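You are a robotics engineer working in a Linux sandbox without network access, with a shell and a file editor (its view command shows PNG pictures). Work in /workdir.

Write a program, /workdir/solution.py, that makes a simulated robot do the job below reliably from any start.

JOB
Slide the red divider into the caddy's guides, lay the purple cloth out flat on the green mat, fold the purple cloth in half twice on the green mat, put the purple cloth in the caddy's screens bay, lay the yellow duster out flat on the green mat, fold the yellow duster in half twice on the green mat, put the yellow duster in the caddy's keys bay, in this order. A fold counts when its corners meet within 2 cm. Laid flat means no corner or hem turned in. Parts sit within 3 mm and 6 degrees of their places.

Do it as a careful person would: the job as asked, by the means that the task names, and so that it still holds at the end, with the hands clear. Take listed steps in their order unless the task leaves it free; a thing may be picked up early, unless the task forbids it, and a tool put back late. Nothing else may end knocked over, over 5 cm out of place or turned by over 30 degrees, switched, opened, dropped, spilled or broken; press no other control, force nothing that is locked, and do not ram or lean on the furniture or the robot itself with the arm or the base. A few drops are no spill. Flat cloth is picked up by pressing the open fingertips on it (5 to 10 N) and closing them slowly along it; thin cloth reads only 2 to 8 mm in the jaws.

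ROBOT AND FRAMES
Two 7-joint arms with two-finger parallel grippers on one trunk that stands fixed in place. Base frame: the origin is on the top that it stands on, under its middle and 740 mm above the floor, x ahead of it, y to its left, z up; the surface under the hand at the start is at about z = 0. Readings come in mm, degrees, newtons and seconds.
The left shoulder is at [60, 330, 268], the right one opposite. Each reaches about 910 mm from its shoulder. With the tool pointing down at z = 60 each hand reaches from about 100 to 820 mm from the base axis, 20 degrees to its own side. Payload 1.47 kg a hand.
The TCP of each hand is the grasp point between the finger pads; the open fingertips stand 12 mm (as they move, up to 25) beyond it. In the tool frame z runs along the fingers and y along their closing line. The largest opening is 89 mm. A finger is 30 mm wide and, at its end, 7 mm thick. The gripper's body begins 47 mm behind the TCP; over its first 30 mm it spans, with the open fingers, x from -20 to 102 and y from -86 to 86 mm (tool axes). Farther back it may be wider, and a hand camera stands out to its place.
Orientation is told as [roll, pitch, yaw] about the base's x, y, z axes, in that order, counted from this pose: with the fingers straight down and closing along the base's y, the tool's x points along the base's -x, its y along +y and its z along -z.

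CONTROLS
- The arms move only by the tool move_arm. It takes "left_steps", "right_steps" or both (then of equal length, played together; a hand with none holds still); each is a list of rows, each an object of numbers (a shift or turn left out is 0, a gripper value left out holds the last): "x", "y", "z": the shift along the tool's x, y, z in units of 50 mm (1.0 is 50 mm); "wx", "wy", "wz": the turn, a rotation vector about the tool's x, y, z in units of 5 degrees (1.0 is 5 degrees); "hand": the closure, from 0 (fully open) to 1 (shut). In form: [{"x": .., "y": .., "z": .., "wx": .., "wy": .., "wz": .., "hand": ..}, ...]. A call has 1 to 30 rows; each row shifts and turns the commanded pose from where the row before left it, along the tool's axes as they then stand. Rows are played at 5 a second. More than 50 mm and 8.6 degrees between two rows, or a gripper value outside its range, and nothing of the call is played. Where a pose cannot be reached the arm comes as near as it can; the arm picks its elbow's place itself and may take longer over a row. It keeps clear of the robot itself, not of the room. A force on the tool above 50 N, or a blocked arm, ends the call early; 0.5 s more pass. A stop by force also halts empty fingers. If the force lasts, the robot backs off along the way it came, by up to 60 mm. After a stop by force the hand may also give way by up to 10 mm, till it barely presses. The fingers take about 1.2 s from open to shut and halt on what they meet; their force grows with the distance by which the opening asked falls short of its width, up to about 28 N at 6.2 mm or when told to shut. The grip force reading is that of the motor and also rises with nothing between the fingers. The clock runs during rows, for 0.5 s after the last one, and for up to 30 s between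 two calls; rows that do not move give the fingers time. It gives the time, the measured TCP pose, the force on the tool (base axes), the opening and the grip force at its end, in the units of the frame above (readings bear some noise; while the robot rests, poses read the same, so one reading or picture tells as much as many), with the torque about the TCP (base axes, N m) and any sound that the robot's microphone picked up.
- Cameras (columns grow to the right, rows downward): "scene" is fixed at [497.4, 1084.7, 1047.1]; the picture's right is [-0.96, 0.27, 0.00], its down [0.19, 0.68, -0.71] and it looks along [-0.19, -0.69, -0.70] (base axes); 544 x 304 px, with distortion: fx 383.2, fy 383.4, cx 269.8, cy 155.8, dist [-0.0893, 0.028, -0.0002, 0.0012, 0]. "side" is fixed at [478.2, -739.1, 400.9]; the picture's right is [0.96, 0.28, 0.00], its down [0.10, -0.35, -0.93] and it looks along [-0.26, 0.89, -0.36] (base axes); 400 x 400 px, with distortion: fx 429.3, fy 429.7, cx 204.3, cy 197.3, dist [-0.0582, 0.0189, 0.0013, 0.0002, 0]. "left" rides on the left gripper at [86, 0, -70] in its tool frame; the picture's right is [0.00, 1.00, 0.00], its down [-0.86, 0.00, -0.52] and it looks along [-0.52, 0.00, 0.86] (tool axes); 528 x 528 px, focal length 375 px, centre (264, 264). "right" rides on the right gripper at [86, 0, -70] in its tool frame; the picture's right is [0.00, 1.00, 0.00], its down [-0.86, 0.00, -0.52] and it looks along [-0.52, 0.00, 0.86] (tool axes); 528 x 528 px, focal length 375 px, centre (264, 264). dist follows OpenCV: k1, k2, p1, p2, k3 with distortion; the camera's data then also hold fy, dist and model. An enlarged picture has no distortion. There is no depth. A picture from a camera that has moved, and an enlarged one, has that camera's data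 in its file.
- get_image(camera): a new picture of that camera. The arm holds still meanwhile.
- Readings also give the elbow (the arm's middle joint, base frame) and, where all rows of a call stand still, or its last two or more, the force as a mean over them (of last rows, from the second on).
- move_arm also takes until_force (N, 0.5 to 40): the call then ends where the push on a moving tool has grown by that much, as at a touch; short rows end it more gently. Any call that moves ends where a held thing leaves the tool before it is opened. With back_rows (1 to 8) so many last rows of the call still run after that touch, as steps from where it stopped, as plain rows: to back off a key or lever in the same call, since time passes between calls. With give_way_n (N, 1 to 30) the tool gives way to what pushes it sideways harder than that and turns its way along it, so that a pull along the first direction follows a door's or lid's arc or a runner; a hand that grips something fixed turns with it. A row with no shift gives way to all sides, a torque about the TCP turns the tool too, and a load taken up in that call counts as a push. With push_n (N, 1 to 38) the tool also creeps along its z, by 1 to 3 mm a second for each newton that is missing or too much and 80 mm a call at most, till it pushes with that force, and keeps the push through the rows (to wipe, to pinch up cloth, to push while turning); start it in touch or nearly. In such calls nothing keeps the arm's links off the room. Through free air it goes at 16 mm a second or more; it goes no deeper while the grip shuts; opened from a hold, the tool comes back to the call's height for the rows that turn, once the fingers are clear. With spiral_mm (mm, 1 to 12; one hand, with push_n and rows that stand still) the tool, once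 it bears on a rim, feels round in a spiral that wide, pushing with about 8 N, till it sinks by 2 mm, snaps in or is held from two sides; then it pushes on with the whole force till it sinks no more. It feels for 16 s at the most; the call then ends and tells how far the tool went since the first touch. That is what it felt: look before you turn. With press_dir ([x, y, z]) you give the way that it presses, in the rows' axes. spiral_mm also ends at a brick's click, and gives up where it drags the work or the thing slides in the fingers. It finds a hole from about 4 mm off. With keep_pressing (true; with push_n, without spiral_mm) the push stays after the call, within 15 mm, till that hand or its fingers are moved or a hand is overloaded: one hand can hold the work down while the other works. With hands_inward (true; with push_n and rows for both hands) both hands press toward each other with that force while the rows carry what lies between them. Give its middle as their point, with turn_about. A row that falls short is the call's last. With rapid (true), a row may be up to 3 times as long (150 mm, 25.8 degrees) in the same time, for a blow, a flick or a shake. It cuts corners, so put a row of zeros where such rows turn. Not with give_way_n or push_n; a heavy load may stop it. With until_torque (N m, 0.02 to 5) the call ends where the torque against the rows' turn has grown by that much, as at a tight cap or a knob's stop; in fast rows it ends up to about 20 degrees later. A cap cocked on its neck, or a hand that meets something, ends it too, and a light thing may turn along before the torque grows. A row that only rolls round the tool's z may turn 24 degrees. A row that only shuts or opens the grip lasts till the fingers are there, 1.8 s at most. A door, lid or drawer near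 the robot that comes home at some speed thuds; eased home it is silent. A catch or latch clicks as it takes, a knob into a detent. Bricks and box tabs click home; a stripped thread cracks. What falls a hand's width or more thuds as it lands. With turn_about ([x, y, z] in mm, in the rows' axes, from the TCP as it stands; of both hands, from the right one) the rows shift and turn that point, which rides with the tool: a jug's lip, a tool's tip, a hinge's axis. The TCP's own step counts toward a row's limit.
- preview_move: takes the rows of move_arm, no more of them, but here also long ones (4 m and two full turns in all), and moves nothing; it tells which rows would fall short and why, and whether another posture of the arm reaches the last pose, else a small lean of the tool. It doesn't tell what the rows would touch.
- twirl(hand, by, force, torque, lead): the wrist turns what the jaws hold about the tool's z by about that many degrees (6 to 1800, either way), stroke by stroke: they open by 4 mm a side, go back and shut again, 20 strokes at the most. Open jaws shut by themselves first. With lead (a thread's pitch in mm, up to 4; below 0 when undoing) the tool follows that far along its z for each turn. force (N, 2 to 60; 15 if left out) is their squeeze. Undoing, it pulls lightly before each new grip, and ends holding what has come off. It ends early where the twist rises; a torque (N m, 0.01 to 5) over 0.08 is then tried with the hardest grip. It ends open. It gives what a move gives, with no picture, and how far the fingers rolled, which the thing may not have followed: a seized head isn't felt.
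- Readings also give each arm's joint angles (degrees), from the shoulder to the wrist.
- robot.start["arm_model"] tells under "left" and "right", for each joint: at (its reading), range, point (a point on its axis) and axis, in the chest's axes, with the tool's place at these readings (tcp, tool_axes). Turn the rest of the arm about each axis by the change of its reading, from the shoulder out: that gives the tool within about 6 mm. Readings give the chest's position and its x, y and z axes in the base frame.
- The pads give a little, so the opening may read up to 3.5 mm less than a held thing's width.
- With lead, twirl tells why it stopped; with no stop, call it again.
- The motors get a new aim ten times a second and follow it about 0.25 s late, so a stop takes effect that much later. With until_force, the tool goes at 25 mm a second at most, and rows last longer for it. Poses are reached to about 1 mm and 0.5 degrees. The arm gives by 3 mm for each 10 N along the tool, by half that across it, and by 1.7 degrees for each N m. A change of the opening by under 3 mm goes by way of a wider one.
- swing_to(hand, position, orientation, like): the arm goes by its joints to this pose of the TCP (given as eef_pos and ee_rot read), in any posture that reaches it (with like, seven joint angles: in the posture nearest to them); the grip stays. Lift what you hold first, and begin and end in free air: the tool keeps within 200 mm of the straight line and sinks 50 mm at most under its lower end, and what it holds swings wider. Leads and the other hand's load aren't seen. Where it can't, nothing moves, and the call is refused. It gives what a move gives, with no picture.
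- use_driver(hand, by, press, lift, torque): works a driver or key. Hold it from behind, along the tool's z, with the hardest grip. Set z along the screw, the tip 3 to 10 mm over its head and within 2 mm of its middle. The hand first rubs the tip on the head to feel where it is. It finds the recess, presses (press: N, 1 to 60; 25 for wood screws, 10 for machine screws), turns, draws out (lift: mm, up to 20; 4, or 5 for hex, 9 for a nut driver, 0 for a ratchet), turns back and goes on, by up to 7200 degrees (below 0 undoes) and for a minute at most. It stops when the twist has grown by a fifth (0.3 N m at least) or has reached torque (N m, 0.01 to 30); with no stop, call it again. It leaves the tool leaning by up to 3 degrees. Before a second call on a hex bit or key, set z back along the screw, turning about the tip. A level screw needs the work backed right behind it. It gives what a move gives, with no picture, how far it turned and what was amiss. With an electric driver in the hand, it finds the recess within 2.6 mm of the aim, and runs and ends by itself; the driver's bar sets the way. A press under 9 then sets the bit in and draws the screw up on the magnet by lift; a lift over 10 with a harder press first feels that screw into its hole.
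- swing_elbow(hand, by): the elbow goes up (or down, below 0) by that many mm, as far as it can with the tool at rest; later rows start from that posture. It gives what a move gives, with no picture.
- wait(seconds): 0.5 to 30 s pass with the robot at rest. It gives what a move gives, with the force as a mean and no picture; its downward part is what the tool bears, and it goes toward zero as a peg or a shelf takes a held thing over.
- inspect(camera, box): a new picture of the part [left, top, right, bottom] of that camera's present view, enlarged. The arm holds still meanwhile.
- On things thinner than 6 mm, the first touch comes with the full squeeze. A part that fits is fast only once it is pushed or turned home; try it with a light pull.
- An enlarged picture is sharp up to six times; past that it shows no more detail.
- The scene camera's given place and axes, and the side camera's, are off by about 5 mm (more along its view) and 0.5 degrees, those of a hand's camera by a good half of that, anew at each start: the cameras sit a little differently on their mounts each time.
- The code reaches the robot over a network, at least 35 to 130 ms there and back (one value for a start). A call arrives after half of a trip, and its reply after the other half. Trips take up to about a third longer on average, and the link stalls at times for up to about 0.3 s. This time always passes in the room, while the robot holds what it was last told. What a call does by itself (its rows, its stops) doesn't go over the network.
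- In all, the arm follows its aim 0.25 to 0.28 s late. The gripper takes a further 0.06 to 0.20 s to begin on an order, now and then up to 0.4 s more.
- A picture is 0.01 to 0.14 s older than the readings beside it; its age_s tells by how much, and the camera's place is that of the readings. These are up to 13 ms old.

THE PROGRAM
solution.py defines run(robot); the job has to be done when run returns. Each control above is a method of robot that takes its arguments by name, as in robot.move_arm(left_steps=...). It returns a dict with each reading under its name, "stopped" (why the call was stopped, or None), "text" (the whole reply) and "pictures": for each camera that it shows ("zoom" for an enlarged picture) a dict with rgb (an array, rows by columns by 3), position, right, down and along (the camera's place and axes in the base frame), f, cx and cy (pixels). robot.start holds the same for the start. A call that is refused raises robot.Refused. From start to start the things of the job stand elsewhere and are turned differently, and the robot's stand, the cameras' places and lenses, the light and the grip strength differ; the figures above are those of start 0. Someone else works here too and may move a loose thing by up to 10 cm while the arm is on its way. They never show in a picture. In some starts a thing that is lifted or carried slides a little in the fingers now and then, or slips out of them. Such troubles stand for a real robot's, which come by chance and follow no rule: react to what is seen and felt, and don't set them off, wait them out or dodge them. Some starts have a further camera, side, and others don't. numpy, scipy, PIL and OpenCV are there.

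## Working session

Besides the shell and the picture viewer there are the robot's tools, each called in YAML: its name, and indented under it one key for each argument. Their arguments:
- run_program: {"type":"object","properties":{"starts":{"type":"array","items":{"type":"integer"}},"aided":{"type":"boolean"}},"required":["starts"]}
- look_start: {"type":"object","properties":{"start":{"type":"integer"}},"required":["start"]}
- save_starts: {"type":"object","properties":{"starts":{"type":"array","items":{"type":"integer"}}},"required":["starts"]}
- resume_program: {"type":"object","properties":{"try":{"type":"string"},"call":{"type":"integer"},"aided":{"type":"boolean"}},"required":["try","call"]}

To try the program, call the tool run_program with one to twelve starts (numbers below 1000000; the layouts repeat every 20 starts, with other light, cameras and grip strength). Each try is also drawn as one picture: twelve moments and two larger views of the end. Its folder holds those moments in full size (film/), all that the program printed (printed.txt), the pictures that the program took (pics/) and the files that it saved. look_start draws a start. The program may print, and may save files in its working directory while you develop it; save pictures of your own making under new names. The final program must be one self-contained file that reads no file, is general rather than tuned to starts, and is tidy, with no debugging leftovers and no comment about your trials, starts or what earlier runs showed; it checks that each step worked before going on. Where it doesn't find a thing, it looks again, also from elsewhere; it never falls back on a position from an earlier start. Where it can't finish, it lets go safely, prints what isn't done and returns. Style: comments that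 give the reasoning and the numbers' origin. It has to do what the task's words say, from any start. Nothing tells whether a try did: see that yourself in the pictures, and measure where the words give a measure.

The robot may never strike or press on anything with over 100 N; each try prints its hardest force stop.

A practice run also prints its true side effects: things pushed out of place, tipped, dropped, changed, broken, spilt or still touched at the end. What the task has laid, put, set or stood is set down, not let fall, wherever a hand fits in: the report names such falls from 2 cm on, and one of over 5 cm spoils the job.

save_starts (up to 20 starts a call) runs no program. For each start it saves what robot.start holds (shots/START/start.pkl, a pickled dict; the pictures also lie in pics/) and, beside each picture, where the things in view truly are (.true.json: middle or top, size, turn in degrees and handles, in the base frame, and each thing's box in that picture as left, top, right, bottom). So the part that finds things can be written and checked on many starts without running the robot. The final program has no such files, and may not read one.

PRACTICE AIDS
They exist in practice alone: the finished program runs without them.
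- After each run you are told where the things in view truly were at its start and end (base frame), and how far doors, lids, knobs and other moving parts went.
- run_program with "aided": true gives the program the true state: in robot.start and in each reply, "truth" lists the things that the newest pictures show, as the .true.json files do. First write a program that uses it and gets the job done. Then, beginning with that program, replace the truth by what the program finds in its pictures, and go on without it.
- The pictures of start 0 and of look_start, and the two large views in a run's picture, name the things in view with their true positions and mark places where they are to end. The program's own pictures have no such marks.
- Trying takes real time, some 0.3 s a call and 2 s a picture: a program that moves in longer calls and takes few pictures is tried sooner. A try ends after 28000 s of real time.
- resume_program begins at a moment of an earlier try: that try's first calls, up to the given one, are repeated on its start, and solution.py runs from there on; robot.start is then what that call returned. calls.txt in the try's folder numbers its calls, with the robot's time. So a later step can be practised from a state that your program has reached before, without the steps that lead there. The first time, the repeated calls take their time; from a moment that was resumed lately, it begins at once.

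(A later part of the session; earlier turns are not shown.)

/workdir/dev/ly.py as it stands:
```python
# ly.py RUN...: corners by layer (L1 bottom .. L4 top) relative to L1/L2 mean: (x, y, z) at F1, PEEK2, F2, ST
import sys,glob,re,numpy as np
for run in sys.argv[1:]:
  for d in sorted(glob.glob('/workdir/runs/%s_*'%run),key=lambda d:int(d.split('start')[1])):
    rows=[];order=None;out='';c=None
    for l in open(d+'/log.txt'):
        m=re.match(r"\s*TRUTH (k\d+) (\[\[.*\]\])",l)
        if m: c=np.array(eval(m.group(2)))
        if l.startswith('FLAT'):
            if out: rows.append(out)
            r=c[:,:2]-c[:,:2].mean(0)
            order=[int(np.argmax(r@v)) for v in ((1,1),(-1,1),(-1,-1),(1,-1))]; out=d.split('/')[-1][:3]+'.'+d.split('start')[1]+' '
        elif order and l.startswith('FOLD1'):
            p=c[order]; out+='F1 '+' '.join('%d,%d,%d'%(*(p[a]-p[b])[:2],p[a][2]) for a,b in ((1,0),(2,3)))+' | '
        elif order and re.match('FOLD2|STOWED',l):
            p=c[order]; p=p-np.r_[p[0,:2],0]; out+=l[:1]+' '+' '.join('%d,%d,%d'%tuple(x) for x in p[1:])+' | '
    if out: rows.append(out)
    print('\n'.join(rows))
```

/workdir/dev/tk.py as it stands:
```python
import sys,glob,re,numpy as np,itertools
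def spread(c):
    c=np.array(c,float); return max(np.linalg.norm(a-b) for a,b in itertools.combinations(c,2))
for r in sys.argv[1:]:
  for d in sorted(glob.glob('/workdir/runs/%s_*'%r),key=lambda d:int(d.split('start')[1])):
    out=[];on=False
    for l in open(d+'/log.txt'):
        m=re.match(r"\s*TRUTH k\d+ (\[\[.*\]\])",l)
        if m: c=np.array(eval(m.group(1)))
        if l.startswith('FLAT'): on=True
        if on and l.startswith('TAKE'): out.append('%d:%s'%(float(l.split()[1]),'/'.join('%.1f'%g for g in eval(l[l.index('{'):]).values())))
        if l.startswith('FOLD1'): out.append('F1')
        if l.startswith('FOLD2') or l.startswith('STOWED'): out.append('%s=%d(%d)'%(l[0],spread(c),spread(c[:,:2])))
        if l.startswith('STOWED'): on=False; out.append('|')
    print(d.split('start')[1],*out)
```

run_program:
  starts: [0,1,2,3,4,5,6,7,8,9,10,11]
  aided: true

```text
start 0: the program ran to its end; ended at 337 s after 149 calls; force stops 1, the hardest at 50 N; side effects: none; picture: runs/063_start0/film.png
truly, at the start (base frame, mm): red divider middle [303.0, -27.0, 34.0], turned -1.0 degrees; purple cloth middle [249.0, 497.0, 20.0], its own corners [[263.0, 506.0, 1.0], [242.0, 410.0, 1.0], [243.0, 420.0, 2.0], [193.0, 580.0, 1.0]], 21% lying open; green mat top [320.0, 190.0, 2.0], turned 90.0 degrees; caddy's screens bay top [240.0, -165.0, 4.0], turned -90.0 degrees; yellow duster middle [456.0, 494.0, 20.0], its own corners [[497.0, 484.0, 1.0], [463.0, 382.0, 1.0], [393.0, 466.0, 38.0], [493.0, 584.0, 1.0]], 28% lying open; caddy's keys bay top [420.0, -165.0, 4.0], turned -90.0 degrees; divider stand middle [303.0, -27.0, 11.0], turned -1.0 degrees; cleaning caddy middle [330.0, -165.0, 23.0], turned -90.0 degrees
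truly, at the end (base frame, mm): red divider middle [303.0, -27.0, 34.0], turned -1.0 degrees; purple cloth middle [249.0, 497.0, 20.0], its own corners [[263.0, 506.0, 1.0], [242.0, 410.0, 1.0], [243.0, 420.0, 2.0], [193.0, 580.0, 1.0]], 21% lying open; green mat top [320.0, 190.0, 2.0], turned 90.0 degrees; caddy's screens bay top [240.0, -165.0, 4.0], turned -90.0 degrees; yellow duster middle [421.0, -155.0, 8.0], its own corners [[373.0, -105.0, 6.0], [353.0, -111.0, 5.0], [347.0, -95.0, 9.0], [379.0, -79.0, 17.0]], 30% lying open; caddy's keys bay top [420.0, -165.0, 4.0], turned -90.0 degrees; cleaning caddy middle [330.0, -165.0, 23.0], turned -90.0 degrees; divider stand middle [303.0, -27.0, 11.0], turned -1.0 degrees; lead plug middle [260.0, -408.0, 7.0], turned 0.0 degrees; lead plug middle [296.0, -428.0, 7.0], turned 0.0 degrees; lead plug middle [188.0, -398.0, 7.0], turned 0.0 degrees

start 1: the program ran to its end; ended at 305 s after 138 calls; force stops 0; side effects: none; picture: runs/063_start1/film.png
truly, at the start (base frame, mm): red divider middle [203.0, -25.0, 34.0], turned -8.0 degrees; purple cloth middle [248.0, 497.0, 20.0], its own corners [[263.0, 506.0, 1.0], [242.0, 410.0, 1.0], [242.0, 420.0, 2.0], [193.0, 580.0, 1.0]], 21% lying open; green mat top [320.0, 190.0, 2.0], turned 90.0 degrees; caddy's screens bay top [240.0, -165.0, 4.0], turned -90.0 degrees; yellow duster middle [456.0, 494.0, 20.0], its own corners [[497.0, 484.0, 1.0], [463.0, 382.0, 1.0], [393.0, 466.0, 38.0], [493.0, 584.0, 1.0]], 28% lying open; caddy's keys bay top [420.0, -165.0, 4.0], turned -90.0 degrees; divider stand middle [203.0, -25.0, 11.0], turned -8.0 degrees; cleaning caddy middle [330.0, -165.0, 23.0], turned -90.0 degrees
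truly, at the end (base frame, mm): red divider middle [203.0, -25.0, 34.0], turned -8.0 degrees; purple cloth middle [248.0, 497.0, 20.0], its own corners [[263.0, 506.0, 1.0], [242.0, 410.0, 1.0], [242.0, 420.0, 2.0], [193.0, 580.0, 1.0]], 21% lying open; green mat top [320.0, 190.0, 2.0], turned 90.0 degrees; caddy's screens bay top [240.0, -165.0, 4.0], turned -90.0 degrees; yellow duster middle [433.0, -124.0, 23.0], its own corners [[512.0, -35.0, 16.0], [363.0, -96.0, 5.0], [323.0, -121.0, 6.0], [480.0, -29.0, 28.0]], 35% lying open; caddy's keys bay top [420.0, -165.0, 4.0], turned -90.0 degrees; cleaning caddy middle [330.0, -165.0, 23.0], turned -90.0 degrees; divider stand middle [203.0, -25.0, 11.0], turned -8.0 degrees

start 2: the program ran to its end; ended at 347 s after 150 calls; force stops 0; side effects: none; picture: runs/063_start2/film.png
truly, at the start (base frame, mm): red divider middle [270.0, -32.0, 34.0], turned -4.0 degrees; purple cloth middle [249.0, 497.0, 20.0], its own corners [[263.0, 506.0, 1.0], [242.0, 410.0, 1.0], [243.0, 420.0, 2.0], [193.0, 580.0, 1.0]], 21% lying open; green mat top [320.0, 190.0, 2.0], turned 90.0 degrees; caddy's screens bay top [240.0, -165.0, 4.0], turned -90.0 degrees; yellow duster middle [456.0, 494.0, 20.0], its own corners [[497.0, 484.0, 1.0], [463.0, 382.0, 1.0], [393.0, 466.0, 38.0], [493.0, 584.0, 1.0]], 28% lying open; caddy's keys bay top [420.0, -165.0, 4.0], turned -90.0 degrees; divider stand middle [270.0, -32.0, 11.0], turned -4.0 degrees; cleaning caddy middle [330.0, -165.0, 23.0], turned -90.0 degrees
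truly, at the end (base frame, mm): red divider middle [270.0, -32.0, 34.0], turned -4.0 degrees; purple cloth middle [249.0, 497.0, 20.0], its own corners [[263.0, 506.0, 1.0], [242.0, 410.0, 1.0], [243.0, 420.0, 2.0], [193.0, 580.0, 1.0]], 21% lying open; green mat top [320.0, 190.0, 2.0], turned 90.0 degrees; caddy's screens bay top [240.0, -165.0, 4.0], turned -90.0 degrees; yellow duster middle [422.0, -165.0, 7.0], its own corners [[374.0, -105.0, 8.0], [350.0, -110.0, 5.0], [355.0, -120.0, 18.0], [369.0, -106.0, 8.0]], 26% lying open; caddy's keys bay top [420.0, -165.0, 4.0], turned -90.0 degrees; cleaning caddy middle [330.0, -165.0, 23.0], turned -90.0 degrees; divider stand middle [270.0, -32.0, 11.0], turned -4.0 degrees; lead plug middle [260.0, -408.0, 7.0], turned 0.0 degrees; lead plug middle [296.0, -428.0, 7.0], turned 0.0 degrees; lead plug middle [188.0, -398.0, 7.0], turned 0.0 degrees

start 3: the program ran to its end; ended at 354 s after 149 calls; force stops 0; side effects: none; picture: runs/063_start3/film.png
truly, at the start (base frame, mm): red divider middle [307.0, -29.0, 34.0], turned 1.0 degrees; purple cloth middle [248.0, 497.0, 20.0], its own corners [[263.0, 506.0, 1.0], [242.0, 410.0, 1.0], [242.0, 420.0, 2.0], [193.0, 580.0, 1.0]], 21% lying open; green mat top [320.0, 190.0, 2.0], turned 90.0 degrees; caddy's screens bay top [240.0, -165.0, 4.0], turned -90.0 degrees; yellow duster middle [456.0, 494.0, 20.0], its own corners [[497.0, 484.0, 1.0], [463.0, 382.0, 1.0], [393.0, 466.0, 38.0], [493.0, 584.0, 1.0]], 28% lying open; caddy's keys bay top [420.0, -165.0, 4.0], turned -90.0 degrees; divider stand middle [307.0, -29.0, 11.0], turned 1.0 degrees; cleaning caddy middle [330.0, -165.0, 23.0], turned -90.0 degrees
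truly, at the end (base frame, mm): red divider middle [307.0, -29.0, 34.0], turned 1.0 degrees; purple cloth middle [248.0, 497.0, 20.0], its own corners [[263.0, 506.0, 1.0], [242.0, 410.0, 1.0], [242.0, 420.0, 2.0], [193.0, 580.0, 1.0]], 21% lying open; green mat top [320.0, 190.0, 2.0], turned 90.0 degrees; caddy's screens bay top [240.0, -165.0, 4.0], turned -90.0 degrees; yellow duster middle [419.0, -154.0, 7.0], its own corners [[360.0, -92.0, 12.0], [366.0, -96.0, 9.0], [359.0, -101.0, 22.0], [362.0, -90.0, 13.0]], 25% lying open; caddy's keys bay top [420.0, -165.0, 4.0], turned -90.0 degrees; cleaning caddy middle [330.0, -165.0, 23.0], turned -90.0 degrees; divider stand middle [307.0, -29.0, 11.0], turned 1.0 degrees; lead plug middle [260.0, -408.0, 7.0], turned 0.0 degrees; lead plug middle [296.0, -428.0, 7.0], turned 0.0 degrees; lead plug middle [188.0, -398.0, 7.0], turned 0.0 degrees

start 4: the program ran to its end; ended at 325 s after 136 calls; force stops 0; side effects: none; picture: runs/063_start4/film.png
truly, at the start (base frame, mm): red divider middle [227.0, -31.0, 34.0], turned 3.0 degrees; purple cloth middle [249.0, 497.0, 20.0], its own corners [[263.0, 506.0, 1.0], [242.0, 410.0, 1.0], [243.0, 420.0, 2.0], [193.0, 580.0, 1.0]], 21% lying open; green mat top [320.0, 190.0, 2.0], turned 90.0 degrees; caddy's screens bay top [240.0, -165.0, 4.0], turned -90.0 degrees; yellow duster middle [456.0, 494.0, 20.0], its own corners [[497.0, 484.0, 1.0], [463.0, 382.0, 1.0], [393.0, 466.0, 38.0], [493.0, 584.0, 1.0]], 28% lying open; caddy's keys bay top [420.0, -165.0, 4.0], turned -90.0 degrees; divider stand middle [227.0, -31.0, 11.0], turned 3.0 degrees; cleaning caddy middle [330.0, -165.0, 23.0], turned -90.0 degrees
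truly, at the end (base frame, mm): red divider middle [227.0, -31.0, 34.0], turned 3.0 degrees; purple cloth middle [249.0, 497.0, 20.0], its own corners [[263.0, 506.0, 1.0], [242.0, 410.0, 1.0], [243.0, 420.0, 2.0], [193.0, 580.0, 1.0]], 21% lying open; green mat top [320.0, 190.0, 2.0], turned 90.0 degrees; caddy's screens bay top [240.0, -165.0, 4.0], turned -90.0 degrees; yellow duster middle [314.0, 158.0, 4.0], its own corners [[191.0, 290.0, 3.0], [214.0, 41.0, 3.0], [432.0, 30.0, 12.0], [445.0, 280.0, 3.0]], 95% lying open; caddy's keys bay top [420.0, -165.0, 4.0], turned -90.0 degrees; divider stand middle [227.0, -31.0, 11.0], turned 3.0 degrees; cleaning caddy middle [330.0, -165.0, 23.0], turned -90.0 degrees; lead plug middle [260.0, -408.0, 7.0], turned 0.0 degrees; lead plug middle [296.0, -428.0, 7.0], turned 0.0 degrees; lead plug middle [188.0, -398.0, 7.0], turned 0.0 degrees; lead plug middle [224.0, -448.0, 7.0], turned 0.0 degrees

start 5: the program ran to its end; ended at 335 s after 143 calls; force stops 0; side effects: none; picture: runs/063_start5/film.png
truly, at the start (base frame, mm): red divider middle [286.0, -30.0, 34.0], turned -1.0 degrees; purple cloth middle [248.0, 497.0, 20.0], its own corners [[263.0, 506.0, 1.0], [242.0, 410.0, 1.0], [242.0, 420.0, 2.0], [193.0, 580.0, 1.0]], 21% lying open; green mat top [320.0, 190.0, 2.0], turned 90.0 degrees; caddy's screens bay top [240.0, -165.0, 4.0], turned -90.0 degrees; yellow duster middle [456.0, 494.0, 20.0], its own corners [[497.0, 484.0, 1.0], [463.0, 382.0, 1.0], [393.0, 466.0, 38.0], [493.0, 584.0, 1.0]], 28% lying open; caddy's keys bay top [420.0, -165.0, 4.0], turned -90.0 degrees; divider stand middle [286.0, -30.0, 11.0], turned -1.0 degrees; cleaning caddy middle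 [330.0, -165.0, 23.0], turned -90.0 degrees
truly, at the end (base frame, mm): red divider middle [286.0, -30.0, 34.0], turned -1.0 degrees; purple cloth middle [248.0, 497.0, 20.0], its own corners [[263.0, 506.0, 1.0], [242.0, 410.0, 1.0], [242.0, 420.0, 2.0], [193.0, 580.0, 1.0]], 21% lying open; green mat top [320.0, 190.0, 2.0], turned 90.0 degrees; caddy's screens bay top [240.0, -165.0, 4.0], turned -90.0 degrees; yellow duster middle [417.0, -158.0, 7.0], its own corners [[358.0, -94.0, 12.0], [358.0, -98.0, 5.0], [350.0, -114.0, 20.0], [361.0, -94.0, 17.0]], 27% lying open; caddy's keys bay top [420.0, -165.0, 4.0], turned -90.0 degrees; cleaning caddy middle [330.0, -165.0, 23.0], turned -90.0 degrees; divider stand middle [286.0, -30.0, 11.0], turned -1.0 degrees; lead plug middle [260.0, -408.0, 7.0], turned 0.0 degrees; lead plug middle [296.0, -428.0, 7.0], turned 0.0 degrees

start 6: the program ran to its end; ended at 366 s after 156 calls; force stops 0; side effects: none; picture: runs/063_start6/film.png
truly, at the start (base frame, mm): red divider middle [260.0, -25.0, 34.0], turned -7.0 degrees; purple cloth middle [249.0, 497.0, 20.0], its own corners [[263.0, 506.0, 1.0], [242.0, 410.0, 1.0], [243.0, 420.0, 2.0], [193.0, 580.0, 1.0]], 21% lying open; green mat top [320.0, 190.0, 2.0], turned 90.0 degrees; caddy's screens bay top [240.0, -165.0, 4.0], turned -90.0 degrees; yellow duster middle [456.0, 494.0, 20.0], its own corners [[497.0, 484.0, 1.0], [463.0, 382.0, 1.0], [393.0, 466.0, 38.0], [493.0, 584.0, 1.0]], 28% lying open; caddy's keys bay top [420.0, -165.0, 4.0], turned -90.0 degrees; divider stand middle [260.0, -25.0, 11.0], turned -7.0 degrees; cleaning caddy middle [330.0, -165.0, 23.0], turned -90.0 degrees
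truly, at the end (base frame, mm): red divider middle [260.0, -25.0, 34.0], turned -7.0 degrees; purple cloth middle [249.0, 497.0, 20.0], its own corners [[263.0, 506.0, 1.0], [242.0, 410.0, 1.0], [243.0, 420.0, 2.0], [193.0, 580.0, 1.0]], 21% lying open; green mat top [320.0, 190.0, 2.0], turned 90.0 degrees; caddy's screens bay top [240.0, -165.0, 4.0], turned -90.0 degrees; yellow duster middle [419.0, -153.0, 7.0], its own corners [[361.0, -91.0, 5.0], [361.0, -97.0, 5.0], [354.0, -95.0, 12.0], [358.0, -89.0, 7.0]], 26% lying open; caddy's keys bay top [420.0, -165.0, 4.0], turned -90.0 degrees; cleaning caddy middle [330.0, -165.0, 23.0], turned -90.0 degrees; divider stand middle [260.0, -25.0, 11.0], turned -7.0 degrees; lead plug middle [260.0, -408.0, 7.0], turned 0.0 degrees; lead plug middle [296.0, -428.0, 7.0], turned 0.0 degrees; lead plug middle [188.0, -398.0, 7.0], turned 0.0 degrees

start 7: the program ran to its end; ended at 321 s after 138 calls; force stops 0; side effects: none; picture: runs/063_start7/film.png
truly, at the start (base frame, mm): red divider middle [314.0, -27.0, 34.0], turned -2.0 degrees; purple cloth middle [248.0, 497.0, 20.0], its own corners [[263.0, 506.0, 1.0], [242.0, 410.0, 1.0], [242.0, 420.0, 2.0], [193.0, 580.0, 1.0]], 21% lying open; green mat top [320.0, 190.0, 2.0], turned 90.0 degrees; caddy's screens bay top [240.0, -165.0, 4.0], turned -90.0 degrees; yellow duster middle [456.0, 494.0, 20.0], its own corners [[497.0, 484.0, 1.0], [463.0, 382.0, 1.0], [393.0, 466.0, 38.0], [493.0, 584.0, 1.0]], 28% lying open; caddy's keys bay top [420.0, -165.0, 4.0], turned -90.0 degrees; divider stand middle [314.0, -27.0, 11.0], turned -2.0 degrees; cleaning caddy middle [330.0, -165.0, 23.0], turned -90.0 degrees
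truly, at the end (base frame, mm): red divider middle [314.0, -27.0, 34.0], turned -2.0 degrees; purple cloth middle [238.0, -158.0, 7.0], its own corners [[181.0, -90.0, 6.0], [183.0, -90.0, 7.0], [173.0, -104.0, 8.0], [185.0, -93.0, 5.0]], 27% lying open; green mat top [320.0, 190.0, 2.0], turned 90.0 degrees; caddy's screens bay top [240.0, -165.0, 4.0], turned -90.0 degrees; yellow duster middle [456.0, 494.0, 20.0], its own corners [[497.0, 484.0, 1.0], [463.0, 382.0, 1.0], [393.0, 466.0, 38.0], [493.0, 584.0, 1.0]], 28% lying open; caddy's keys bay top [420.0, -165.0, 4.0], turned -90.0 degrees; cleaning caddy middle [330.0, -165.0, 23.0], turned -90.0 degrees; divider stand middle [314.0, -27.0, 11.0], turned -2.0 degrees; lead plug middle [188.0, -398.0, 7.0], turned 0.0 degrees; lead plug middle [260.0, -408.0, 7.0], turned 0.0 degrees; lead plug middle [224.0, -448.0, 7.0], turned 0.0 degrees; lead plug middle [296.0, -428.0, 7.0], turned 0.0 degrees; lead plug middle [152.0, -458.0, 7.0], turned 0.0 degrees

start 8: the program ran to its end; ended at 346 s after 149 calls; force stops 0; side effects: none; picture: runs/063_start8/film.png
truly, at the start (base frame, mm): red divider middle [296.0, -26.0, 34.0], turned -5.0 degrees; purple cloth middle [249.0, 497.0, 20.0], its own corners [[263.0, 506.0, 1.0], [242.0, 410.0, 1.0], [243.0, 420.0, 2.0], [193.0, 580.0, 1.0]], 21% lying open; green mat top [320.0, 190.0, 2.0], turned 90.0 degrees; caddy's screens bay top [240.0, -165.0, 4.0], turned -90.0 degrees; yellow duster middle [456.0, 494.0, 20.0], its own corners [[497.0, 484.0, 1.0], [463.0, 382.0, 1.0], [393.0, 466.0, 38.0], [493.0, 584.0, 1.0]], 28% lying open; caddy's keys bay top [420.0, -165.0, 4.0], turned -90.0 degrees; divider stand middle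 [296.0, -26.0, 11.0], turned -5.0 degrees; cleaning caddy middle [330.0, -165.0, 23.0], turned -90.0 degrees
truly, at the end (base frame, mm): red divider middle [296.0, -26.0, 34.0], turned -5.0 degrees; purple cloth middle [236.0, -156.0, 8.0], its own corners [[180.0, -93.0, 5.0], [176.0, -95.0, 5.0], [169.0, -99.0, 13.0], [183.0, -95.0, 5.0]], 26% lying open; green mat top [320.0, 190.0, 2.0], turned 90.0 degrees; caddy's screens bay top [240.0, -165.0, 4.0], turned -90.0 degrees; yellow duster middle [456.0, 494.0, 20.0], its own corners [[497.0, 484.0, 1.0], [463.0, 382.0, 1.0], [393.0, 466.0, 38.0], [493.0, 584.0, 1.0]], 28% lying open; caddy's keys bay top [420.0, -165.0, 4.0], turned -90.0 degrees; cleaning caddy middle [330.0, -165.0, 23.0], turned -90.0 degrees; divider stand middle [296.0, -26.0, 11.0], turned -5.0 degrees; lead plug middle [188.0, -398.0, 7.0], turned 0.0 degrees; lead plug middle [260.0, -408.0, 7.0], turned 0.0 degrees; lead plug middle [224.0, -448.0, 7.0], turned 0.0 degrees; lead plug middle [296.0, -428.0, 7.0], turned 0.0 degrees; lead plug middle [152.0, -458.0, 7.0], turned 0.0 degrees

start 9: the program ran to its end; ended at 309 s after 132 calls; force stops 0; side effects: none; picture: runs/063_start9/film.png
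truly, at the start (base frame, mm): red divider middle [292.0, -31.0, 34.0], turned 5.0 degrees; purple cloth middle [249.0, 497.0, 20.0], its own corners [[263.0, 506.0, 1.0], [242.0, 410.0, 1.0], [243.0, 420.0, 2.0], [193.0, 580.0, 1.0]], 21% lying open; green mat top [320.0, 190.0, 2.0], turned 90.0 degrees; caddy's screens bay top [240.0, -165.0, 4.0], turned -90.0 degrees; yellow duster middle [456.0, 494.0, 20.0], its own corners [[497.0, 484.0, 1.0], [463.0, 382.0, 1.0], [393.0, 466.0, 38.0], [493.0, 584.0, 1.0]], 28% lying open; caddy's keys bay top [420.0, -165.0, 4.0], turned -90.0 degrees; divider stand middle [292.0, -31.0, 11.0], turned 5.0 degrees; cleaning caddy middle [330.0, -165.0, 23.0], turned -90.0 degrees
truly, at the end (base frame, mm): red divider middle [292.0, -31.0, 34.0], turned 5.0 degrees; purple cloth middle [235.0, -157.0, 7.0], its own corners [[174.0, -95.0, 6.0], [171.0, -99.0, 10.0], [167.0, -111.0, 9.0], [178.0, -99.0, 5.0]], 27% lying open; green mat top [320.0, 190.0, 2.0], turned 90.0 degrees; caddy's screens bay top [240.0, -165.0, 4.0], turned -90.0 degrees; yellow duster middle [456.0, 494.0, 20.0], its own corners [[497.0, 484.0, 1.0], [463.0, 382.0, 1.0], [393.0, 466.0, 38.0], [493.0, 584.0, 1.0]], 28% lying open; caddy's keys bay top [420.0, -165.0, 4.0], turned -90.0 degrees; cleaning caddy middle [330.0, -165.0, 23.0], turned -90.0 degrees; divider stand middle [292.0, -31.0, 11.0], turned 5.0 degrees; lead plug middle [188.0, -398.0, 7.0], turned 0.0 degrees; lead plug middle [260.0, -408.0, 7.0], turned 0.0 degrees; lead plug middle [224.0, -448.0, 7.0], turned 0.0 degrees; lead plug middle [296.0, -428.0, 7.0], turned 0.0 degrees; lead plug middle [152.0, -458.0, 7.0], turned 0.0 degrees

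start 10: the program ran to its end; ended at 319 s after 129 calls; force stops 0; side effects: none; picture: runs/063_start10/film.png
truly, at the start (base frame, mm): red divider middle [285.0, -29.0, 34.0], turned -6.0 degrees; purple cloth middle [248.0, 497.0, 20.0], its own corners [[263.0, 506.0, 1.0], [242.0, 410.0, 1.0], [242.0, 420.0, 2.0], [193.0, 580.0, 1.0]], 21% lying open; green mat top [320.0, 190.0, 2.0], turned 90.0 degrees; caddy's screens bay top [240.0, -165.0, 4.0], turned -90.0 degrees; yellow duster middle [456.0, 494.0, 20.0], its own corners [[497.0, 484.0, 1.0], [463.0, 382.0, 1.0], [393.0, 466.0, 38.0], [493.0, 584.0, 1.0]], 28% lying open; caddy's keys bay top [420.0, -165.0, 4.0], turned -90.0 degrees; divider stand middle [285.0, -29.0, 11.0], turned -6.0 degrees; cleaning caddy middle [330.0, -165.0, 23.0], turned -90.0 degrees
truly, at the end (base frame, mm): red divider middle [285.0, -29.0, 34.0], turned -6.0 degrees; purple cloth middle [324.0, 164.0, 4.0], its own corners [[195.0, 281.0, 14.0], [446.0, 292.0, 13.0], [449.0, 42.0, 12.0], [205.0, 35.0, 3.0]], 97% lying open; green mat top [320.0, 190.0, 2.0], turned 90.0 degrees; caddy's screens bay top [240.0, -165.0, 4.0], turned -90.0 degrees; yellow duster middle [456.0, 494.0, 20.0], its own corners [[497.0, 484.0, 1.0], [463.0, 382.0, 1.0], [393.0, 466.0, 38.0], [493.0, 584.0, 1.0]], 28% lying open; caddy's keys bay top [420.0, -165.0, 4.0], turned -90.0 degrees; cleaning caddy middle [330.0, -165.0, 23.0], turned -90.0 degrees; divider stand middle [285.0, -29.0, 11.0], turned -6.0 degrees; lead plug middle [260.0, -408.0, 7.0], turned 0.0 degrees; lead plug middle [296.0, -428.0, 7.0], turned 0.0 degrees; lead plug middle [188.0, -398.0, 7.0], turned 0.0 degrees; lead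 plug middle [224.0, -448.0, 7.0], turned 0.0 degrees

start 11: the program ran to its end; ended at 317 s after 132 calls; force stops 0; side effects: none; picture: runs/063_start11/film.png
truly, at the start (base frame, mm): red divider middle [230.0, -26.0, 34.0], turned -6.0 degrees; purple cloth middle [249.0, 497.0, 20.0], its own corners [[263.0, 506.0, 1.0], [242.0, 410.0, 1.0], [243.0, 420.0, 2.0], [193.0, 580.0, 1.0]], 21% lying open; green mat top [320.0, 190.0, 2.0], turned 90.0 degrees; caddy's screens bay top [240.0, -165.0, 4.0], turned -90.0 degrees; yellow duster middle [456.0, 494.0, 20.0], its own corners [[497.0, 484.0, 1.0], [463.0, 382.0, 1.0], [393.0, 466.0, 38.0], [493.0, 584.0, 1.0]], 28% lying open; divider stand middle [230.0, -26.0, 11.0], turned -6.0 degrees; cleaning caddy middle [330.0, -165.0, 23.0], turned -90.0 degrees
truly, at the end (base frame, mm): red divider middle [230.0, -26.0, 34.0], turned -6.0 degrees; purple cloth middle [237.0, -161.0, 7.0], its own corners [[172.0, -103.0, 6.0], [177.0, -102.0, 12.0], [165.0, -116.0, 12.0], [175.0, -105.0, 5.0]], 26% lying open; green mat top [320.0, 190.0, 2.0], turned 90.0 degrees; caddy's screens bay top [240.0, -165.0, 4.0], turned -90.0 degrees; yellow duster middle [456.0, 494.0, 20.0], its own corners [[497.0, 484.0, 1.0], [463.0, 382.0, 1.0], [393.0, 466.0, 38.0], [493.0, 584.0, 1.0]], 28% lying open; caddy's keys bay top [420.0, -165.0, 4.0], turned -90.0 degrees; cleaning caddy middle [330.0, -165.0, 23.0], turned -90.0 degrees; divider stand middle [230.0, -26.0, 11.0], turned -6.0 degrees; lead plug middle [188.0, -398.0, 7.0], turned 0.0 degrees; lead plug middle [260.0, -408.0, 7.0], turned 0.0 degrees; lead plug middle [224.0, -448.0, 7.0], turned 0.0 degrees; lead plug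 middle [296.0, -428.0, 7.0], turned 0.0 degrees; lead plug middle [152.0, -458.0, 7.0], turned 0.0 degrees
```

```bash
cd /workdir; python3 dev/sum.py 063; python3 dev/ly.py 063; python3 dev/tk.py 063
```

```text
0 4 2 D S328 part S204 S215 tug i i FLAT !#90 x S211 F1:35 !#111 lack47 (53) i i i F2:49 (53) ST:42 | T688
1 7 2 D S335 part S201 S216 tug FLAT !#77 x S210 F1:41 lack23 (54) i i i F2:55 (171) ST:207 | T673
2 4 8 D S320 part S197 S211 tug i i i i FLAT S217 F1:39 lack-3 (34) i i i F2:38 (34) ST:26 | T719
3 7 8 D S321 part S204 S216 tug i i FLAT S204 F1:14 lack19 (27) i i i F2:17 (29) ST:15 | T712
4 4 2 D S331 part S203 S218 tug i i i i S211 i i i tug i i EXC T603
5 7 2 D S322 part S201 S221 tug i i FLAT S216 F1:15 lack17 (22) i i i F2:15 (30) ST:23 | T652
6 4 8 D S333 part S202 S212 tug i i i i FLAT x S214 F1:35 lack24 (36) i i i F2:30 (27) ST:10 | T732
7 7 8 D S329 part S213 S226 tug FLAT S206 F1:19 lack18 (19) i i i F2:7 (42) ST:17 | T698
8 4 2 D !#43 S332 part S214 S225 tug FLAT x S211 F1:14 lack17 (21) i i i F2:20 (30) ST:16 | T766
9 7 2 D S327 part S211 S228 tug FLAT S208 F1:3 lack18 (16) i i i F2:9 (37) ST:17 | T680
10 4 8 D !#44 S335 part S214 S230 tug i i S208 i i i tug EXC T531
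11 7 8 D S335 part S216 S223 tug FLAT S210 F1:1 lack22 (19) i i i F2:13 (29) ST:18 | T647
063.0 F1 27,22,9 -1,15,16 | F 19,6,5 25,43,5 7,30,3 | S 20,6,6 26,32,17 -6,16,9 | 
063.1 F1 24,27,23 -2,17,14 | F 28,48,5 12,34,3 2,31,15 | S 149,61,16 117,67,28 -40,-25,6 | 
063.2 F1 28,27,9 3,16,14 | F 23,18,6 9,18,8 3,-14,13 | S 24,5,8 19,4,8 5,-10,18 | 
063.3 F1 -1,7,23 4,5,15 | F -7,11,11 -8,10,11 -8,5,18 | S -6,4,12 -4,6,13 -7,-5,22 | 

063.5 F1 3,6,17 2,3,4 | F 2,7,8 5,11,13 0,5,14 | S 0,4,12 3,4,17 -8,-16,20 | 
063.6 F1 29,20,5 -7,15,12 | F 19,24,3 10,24,3 6,20,5 | S 0,6,5 -3,8,7 -7,2,12 | 
063.7 F1 -1,2,3 -8,6,32 | F 0,5,3 -5,4,3 -6,1,4 | S -4,3,6 -2,3,7 -12,-11,8 | 
063.8 F1 11,9,3 1,7,13 | F 12,16,3 1,13,3 -3,11,8 | S -3,2,5 -7,0,5 -14,-4,13 | 
063.9 F1 -2,0,3 -1,3,13 | F -1,1,4 3,8,6 0,2,8 | S -4,4,6 -7,0,10 -11,-12,9 | 

063.11 F1 -1,-1,3 1,1,9 | F -1,1,4 3,12,7 -2,5,12 | S -3,2,6 2,3,12 -10,-11,12 | 
0 23:0.0/1.6 31:2.0 F1 35:2.5 F=49(49) 23:2.6 S=42(41) |
1 23:0.0/2.0 31:2.0 F1 35:2.8 F=55(55) 23:2.1 S=207(207) |
2 23:1.0/1.4 F1 35:2.5 F=38(37) 23:3.2 S=26(24) |
3 23:1.8/2.0 F1 35:3.8 F=17(13) 23:3.1 S=15(11) |
4
5 23:1.7/1.7 F1 35:4.7 F=15(12) 23:3.3 S=23(22) |
6 23:0.0/1.3 31:2.0 F1 35:2.4 F=30(30) 23:4.5 S=10(8) |
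7 23:1.9/1.9 F1 35:2.6 F=7(7) 23:2.5 S=17(17) |
8 23:0.2/1.9 31:1.9 F1 35:9.8 43:2.6 F=20(20) 23:3.1 S=16(14) |
9 23:2.3/2.0 F1 35:3.6 F=9(8) 23:3.5 S=17(17) |
10
11 23:1.9/2.0 F1 35:3.5 F=13(12) 23:2.8 S=18(18) |
```

```bash
cd /workdir && cat dev/f1.py; cat dev/at.py; python3 dev/f1.py 063
```

```text
import re,glob,sys
import numpy as np
for d in sorted(glob.glob('/workdir/runs/%s_*'%sys.argv[1]),key=lambda d:int(d.split('start')[1])):
    c=None;out=''
    for l in open(d+'/log.txt'):
        if l.startswith('OPT'): out+=l.strip()[3:]+': '
        if 'TRUTH' in l and '[[' in l: c=np.array(eval(re.search(r"\[\[.*\]\]",l).group(0)))
        if l.startswith('GRIP1'):
            m=c.mean(0); o=[int(np.argmax((c-m)[:,:2]@v)) for v in ((-1,1),(1,1),(-1,-1),(1,-1))]; c0=c[o]; on=1
        if l.startswith('TAKE'): tk=re.sub(r"[{}':a-zA-Z\n]","",l)
        if l.startswith('AT A'): out+=' pinch%s dx %s'%(tk,(c[o]-c0)[:,0])
        if l.startswith('AT B'): out+=' hang z %s'%c[o][:,2]
        if l.startswith('FOLD1'): out+=' F1 %s %s'%(c[o][0]-c[o][1],c[o][2]-c[o][3])
    print(d.split('start')[1],out)
# at.py RUNNO[:starts] MARK scale cols half [back] [colour index]: the SHAPE picture before each MARK line
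import sys; sys.path.insert(0,'/workdir/dev')
from stages import *
ims=[];L=[]
run,_,sel=sys.argv[1].partition(':')
for d in sorted(glob.glob('/workdir/runs/%s_*'%run),key=lambda d:int(d.split('start')[1])):
    ks=[];n=d.split('start')[1];j=0
    for l in open(d+'/log.txt'):
        m=re.match(r"SHAPE (k\d+) .*corners (\[\[.*?\]\])",l)
        if m: ks.append((m.group(1),np.mean(eval(m.group(2)),0)))
        if l.strip()=='DONE' or l.startswith('DONE spread'): j+=1
        if re.match(sys.argv[2],l) and (not sel or n in sel.split(',') or n+'py'[min(j,1)] in sel.split(',') or sel=='py'[min(j,1)]):
            for b in eval(sys.argv[6]) if len(sys.argv)>6 else [1]:
                k,c=ks[-b]; ims.append(ortho(load(d+'/'+k+'.pkl'),c,float(sys.argv[5]),float(sys.argv[3]),6)); L.append(n+' '+k)
cv2.imwrite('/workdir/tmp/m.png',mont(ims,int(sys.argv[4]),None,L))
0  4 2:  pinch 31  2.0 dx [ 21 -10  11 -13] hang z [48 21 34 36] F1 [27 22  6] [-1 15  3]
1  7 2:  pinch 31  2.0 dx [ 25  -8  11 -18] hang z [46 22 37 37] F1 [24 27 20] [-2 17  0]
2  4 8:  pinch 23  1.0,  1.4 dx [ 16  -4   9 -14] hang z [37 17 32 35] F1 [28 27  6] [ 3 16 11]
3  7 8:  pinch 23  1.8,  2.0 dx [ 14 -15  12 -15] hang z [35 30 37 34] F1 [-1  7 13] [ 4  5 12]
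4  4 2: 
5  7 2:  pinch 23  1.7,  1.7 dx [  9 -15  12 -15] hang z [32 30 33 33] F1 [ 3  6 14] [2 3 1]
6  4 8:  pinch 31  2.0 dx [ 24  -8   8 -16] hang z [50 19 25 28] F1 [29 20  2] [-7 15  0]
7  7 8:  pinch 23  1.9,  1.9 dx [ 10 -18  15 -12] hang z [38 30 35 39] F1 [-1  2  0] [-8  6 17]
8  4 2:  pinch 31  1.9 dx [ 22 -23  11 -14] hang z [44 37 34 34] F1 [11  9  0] [1 7 5]
9  7 2:  pinch 23  2.3,  2.0 dx [  9 -18  15 -12] hang z [32 33 32 38] F1 [-2  0  0] [-1  3  1]
10  4 8: 
11  7 8:  pinch 23  1.9,  2.0 dx [ 10 -17  12 -15] hang z [35 34 30 36] F1 [-1 -1  0] [1 1 1]
```

View /workdir/tmp/m.png

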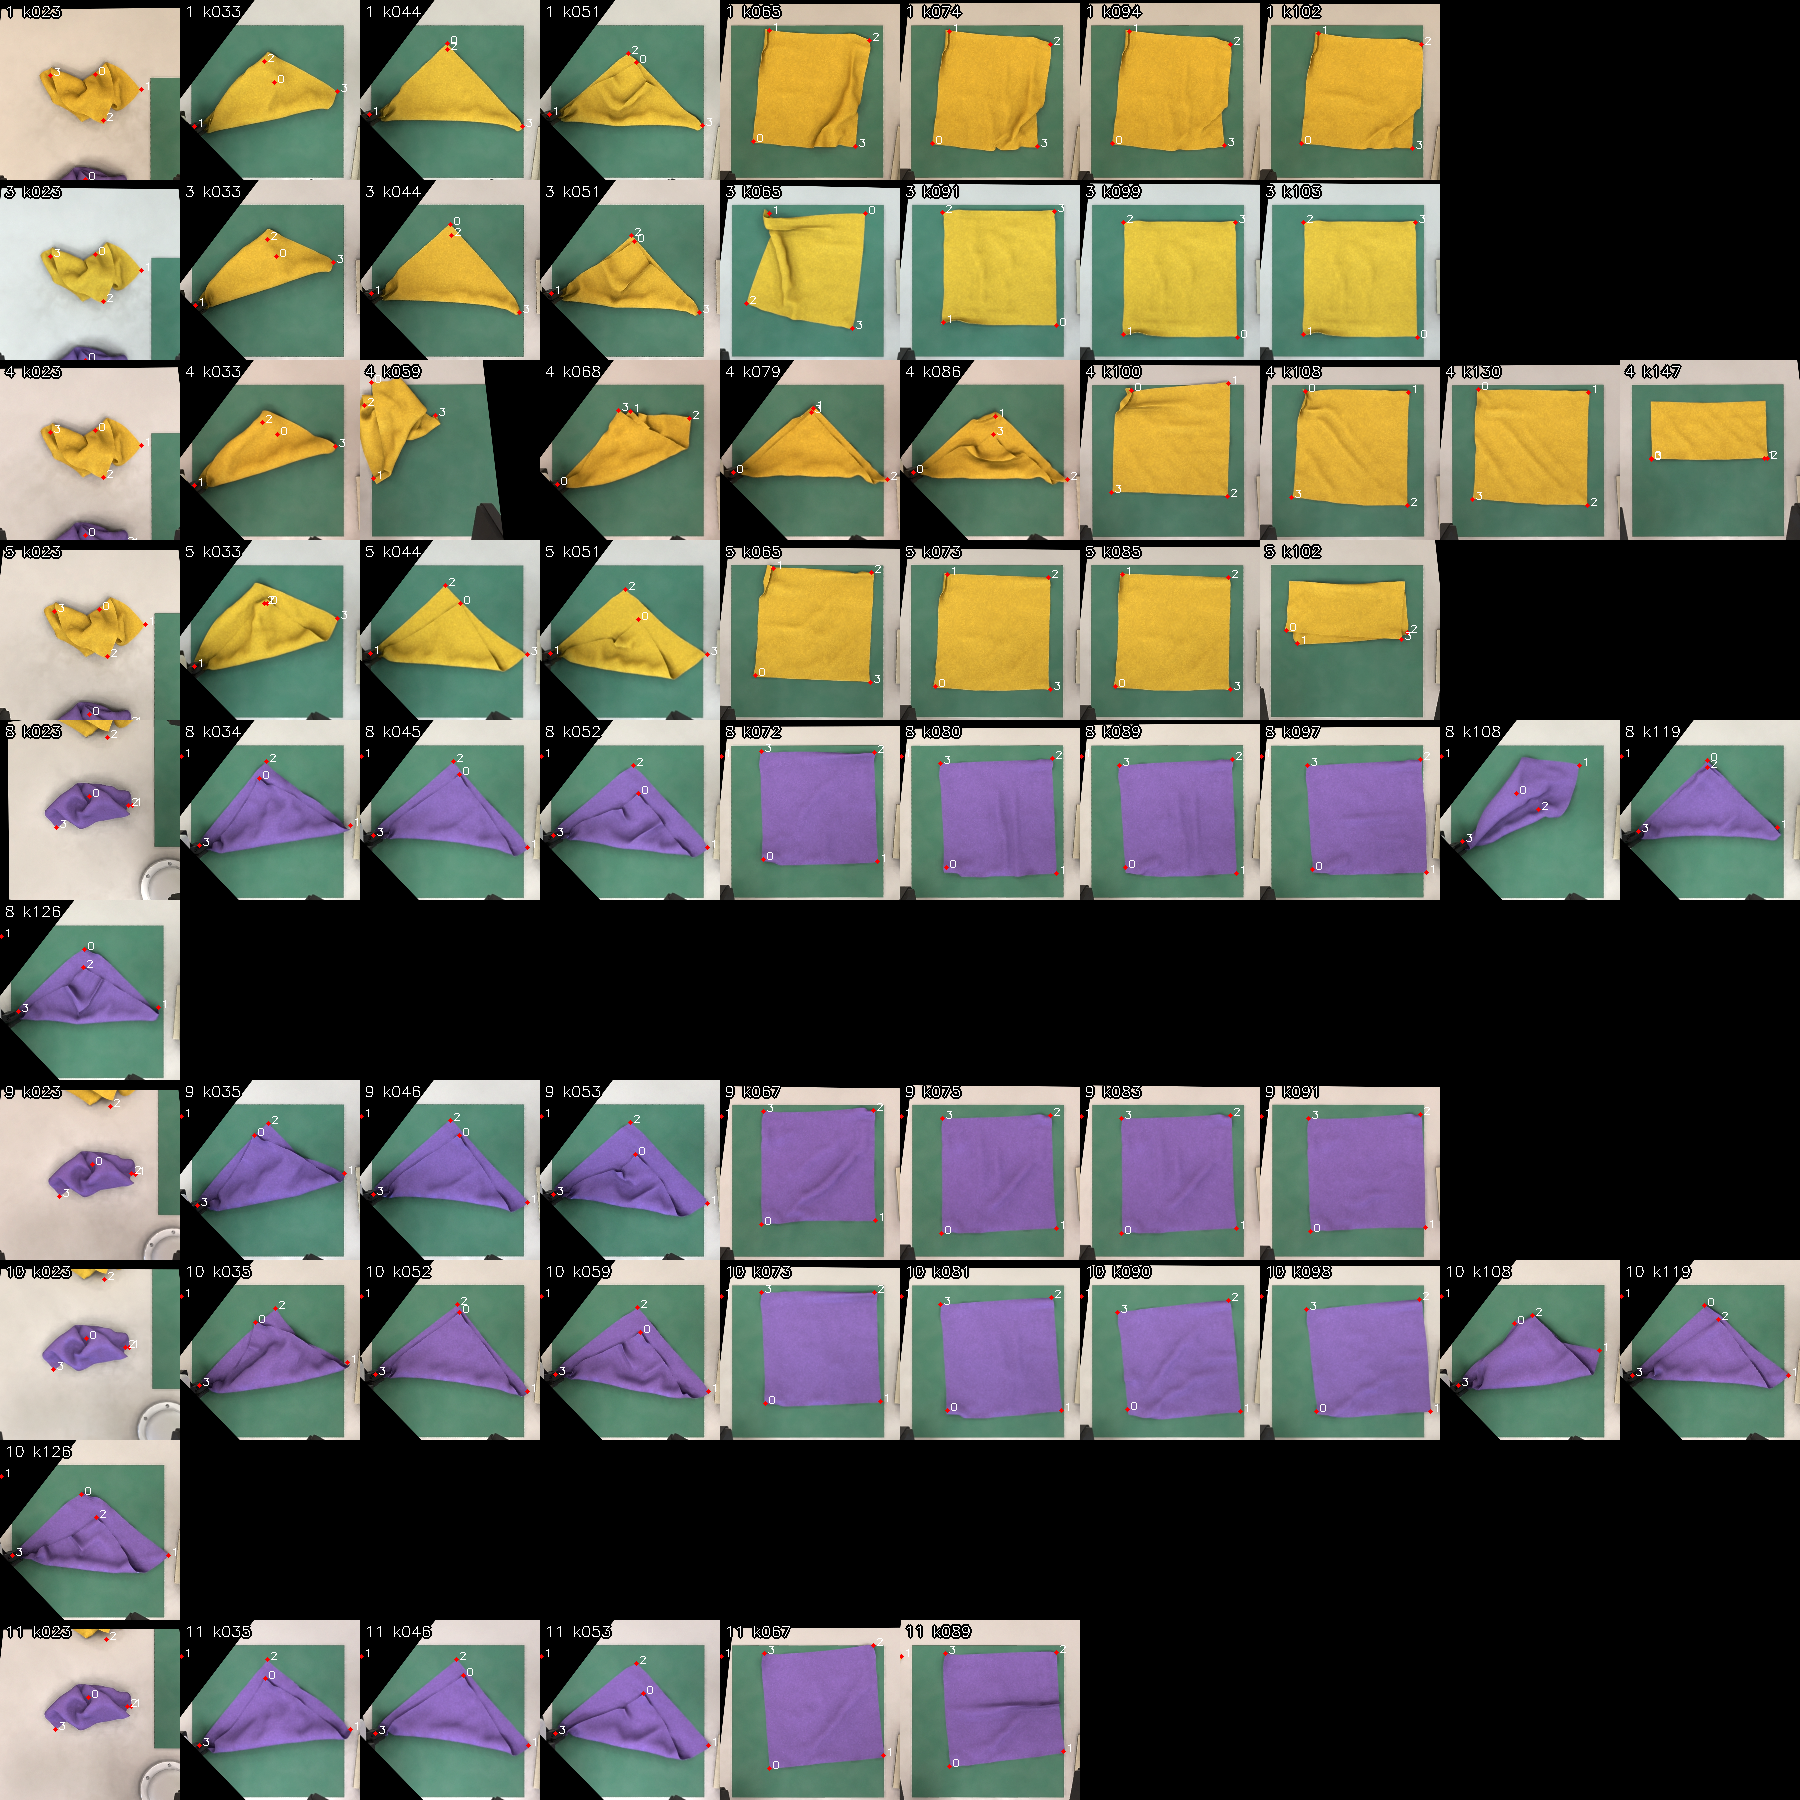

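```bash
cd /workdir && python3 dev/at.py 063 "FLAT|EXC" 1.5 4 150
```

```text
(no output)
```

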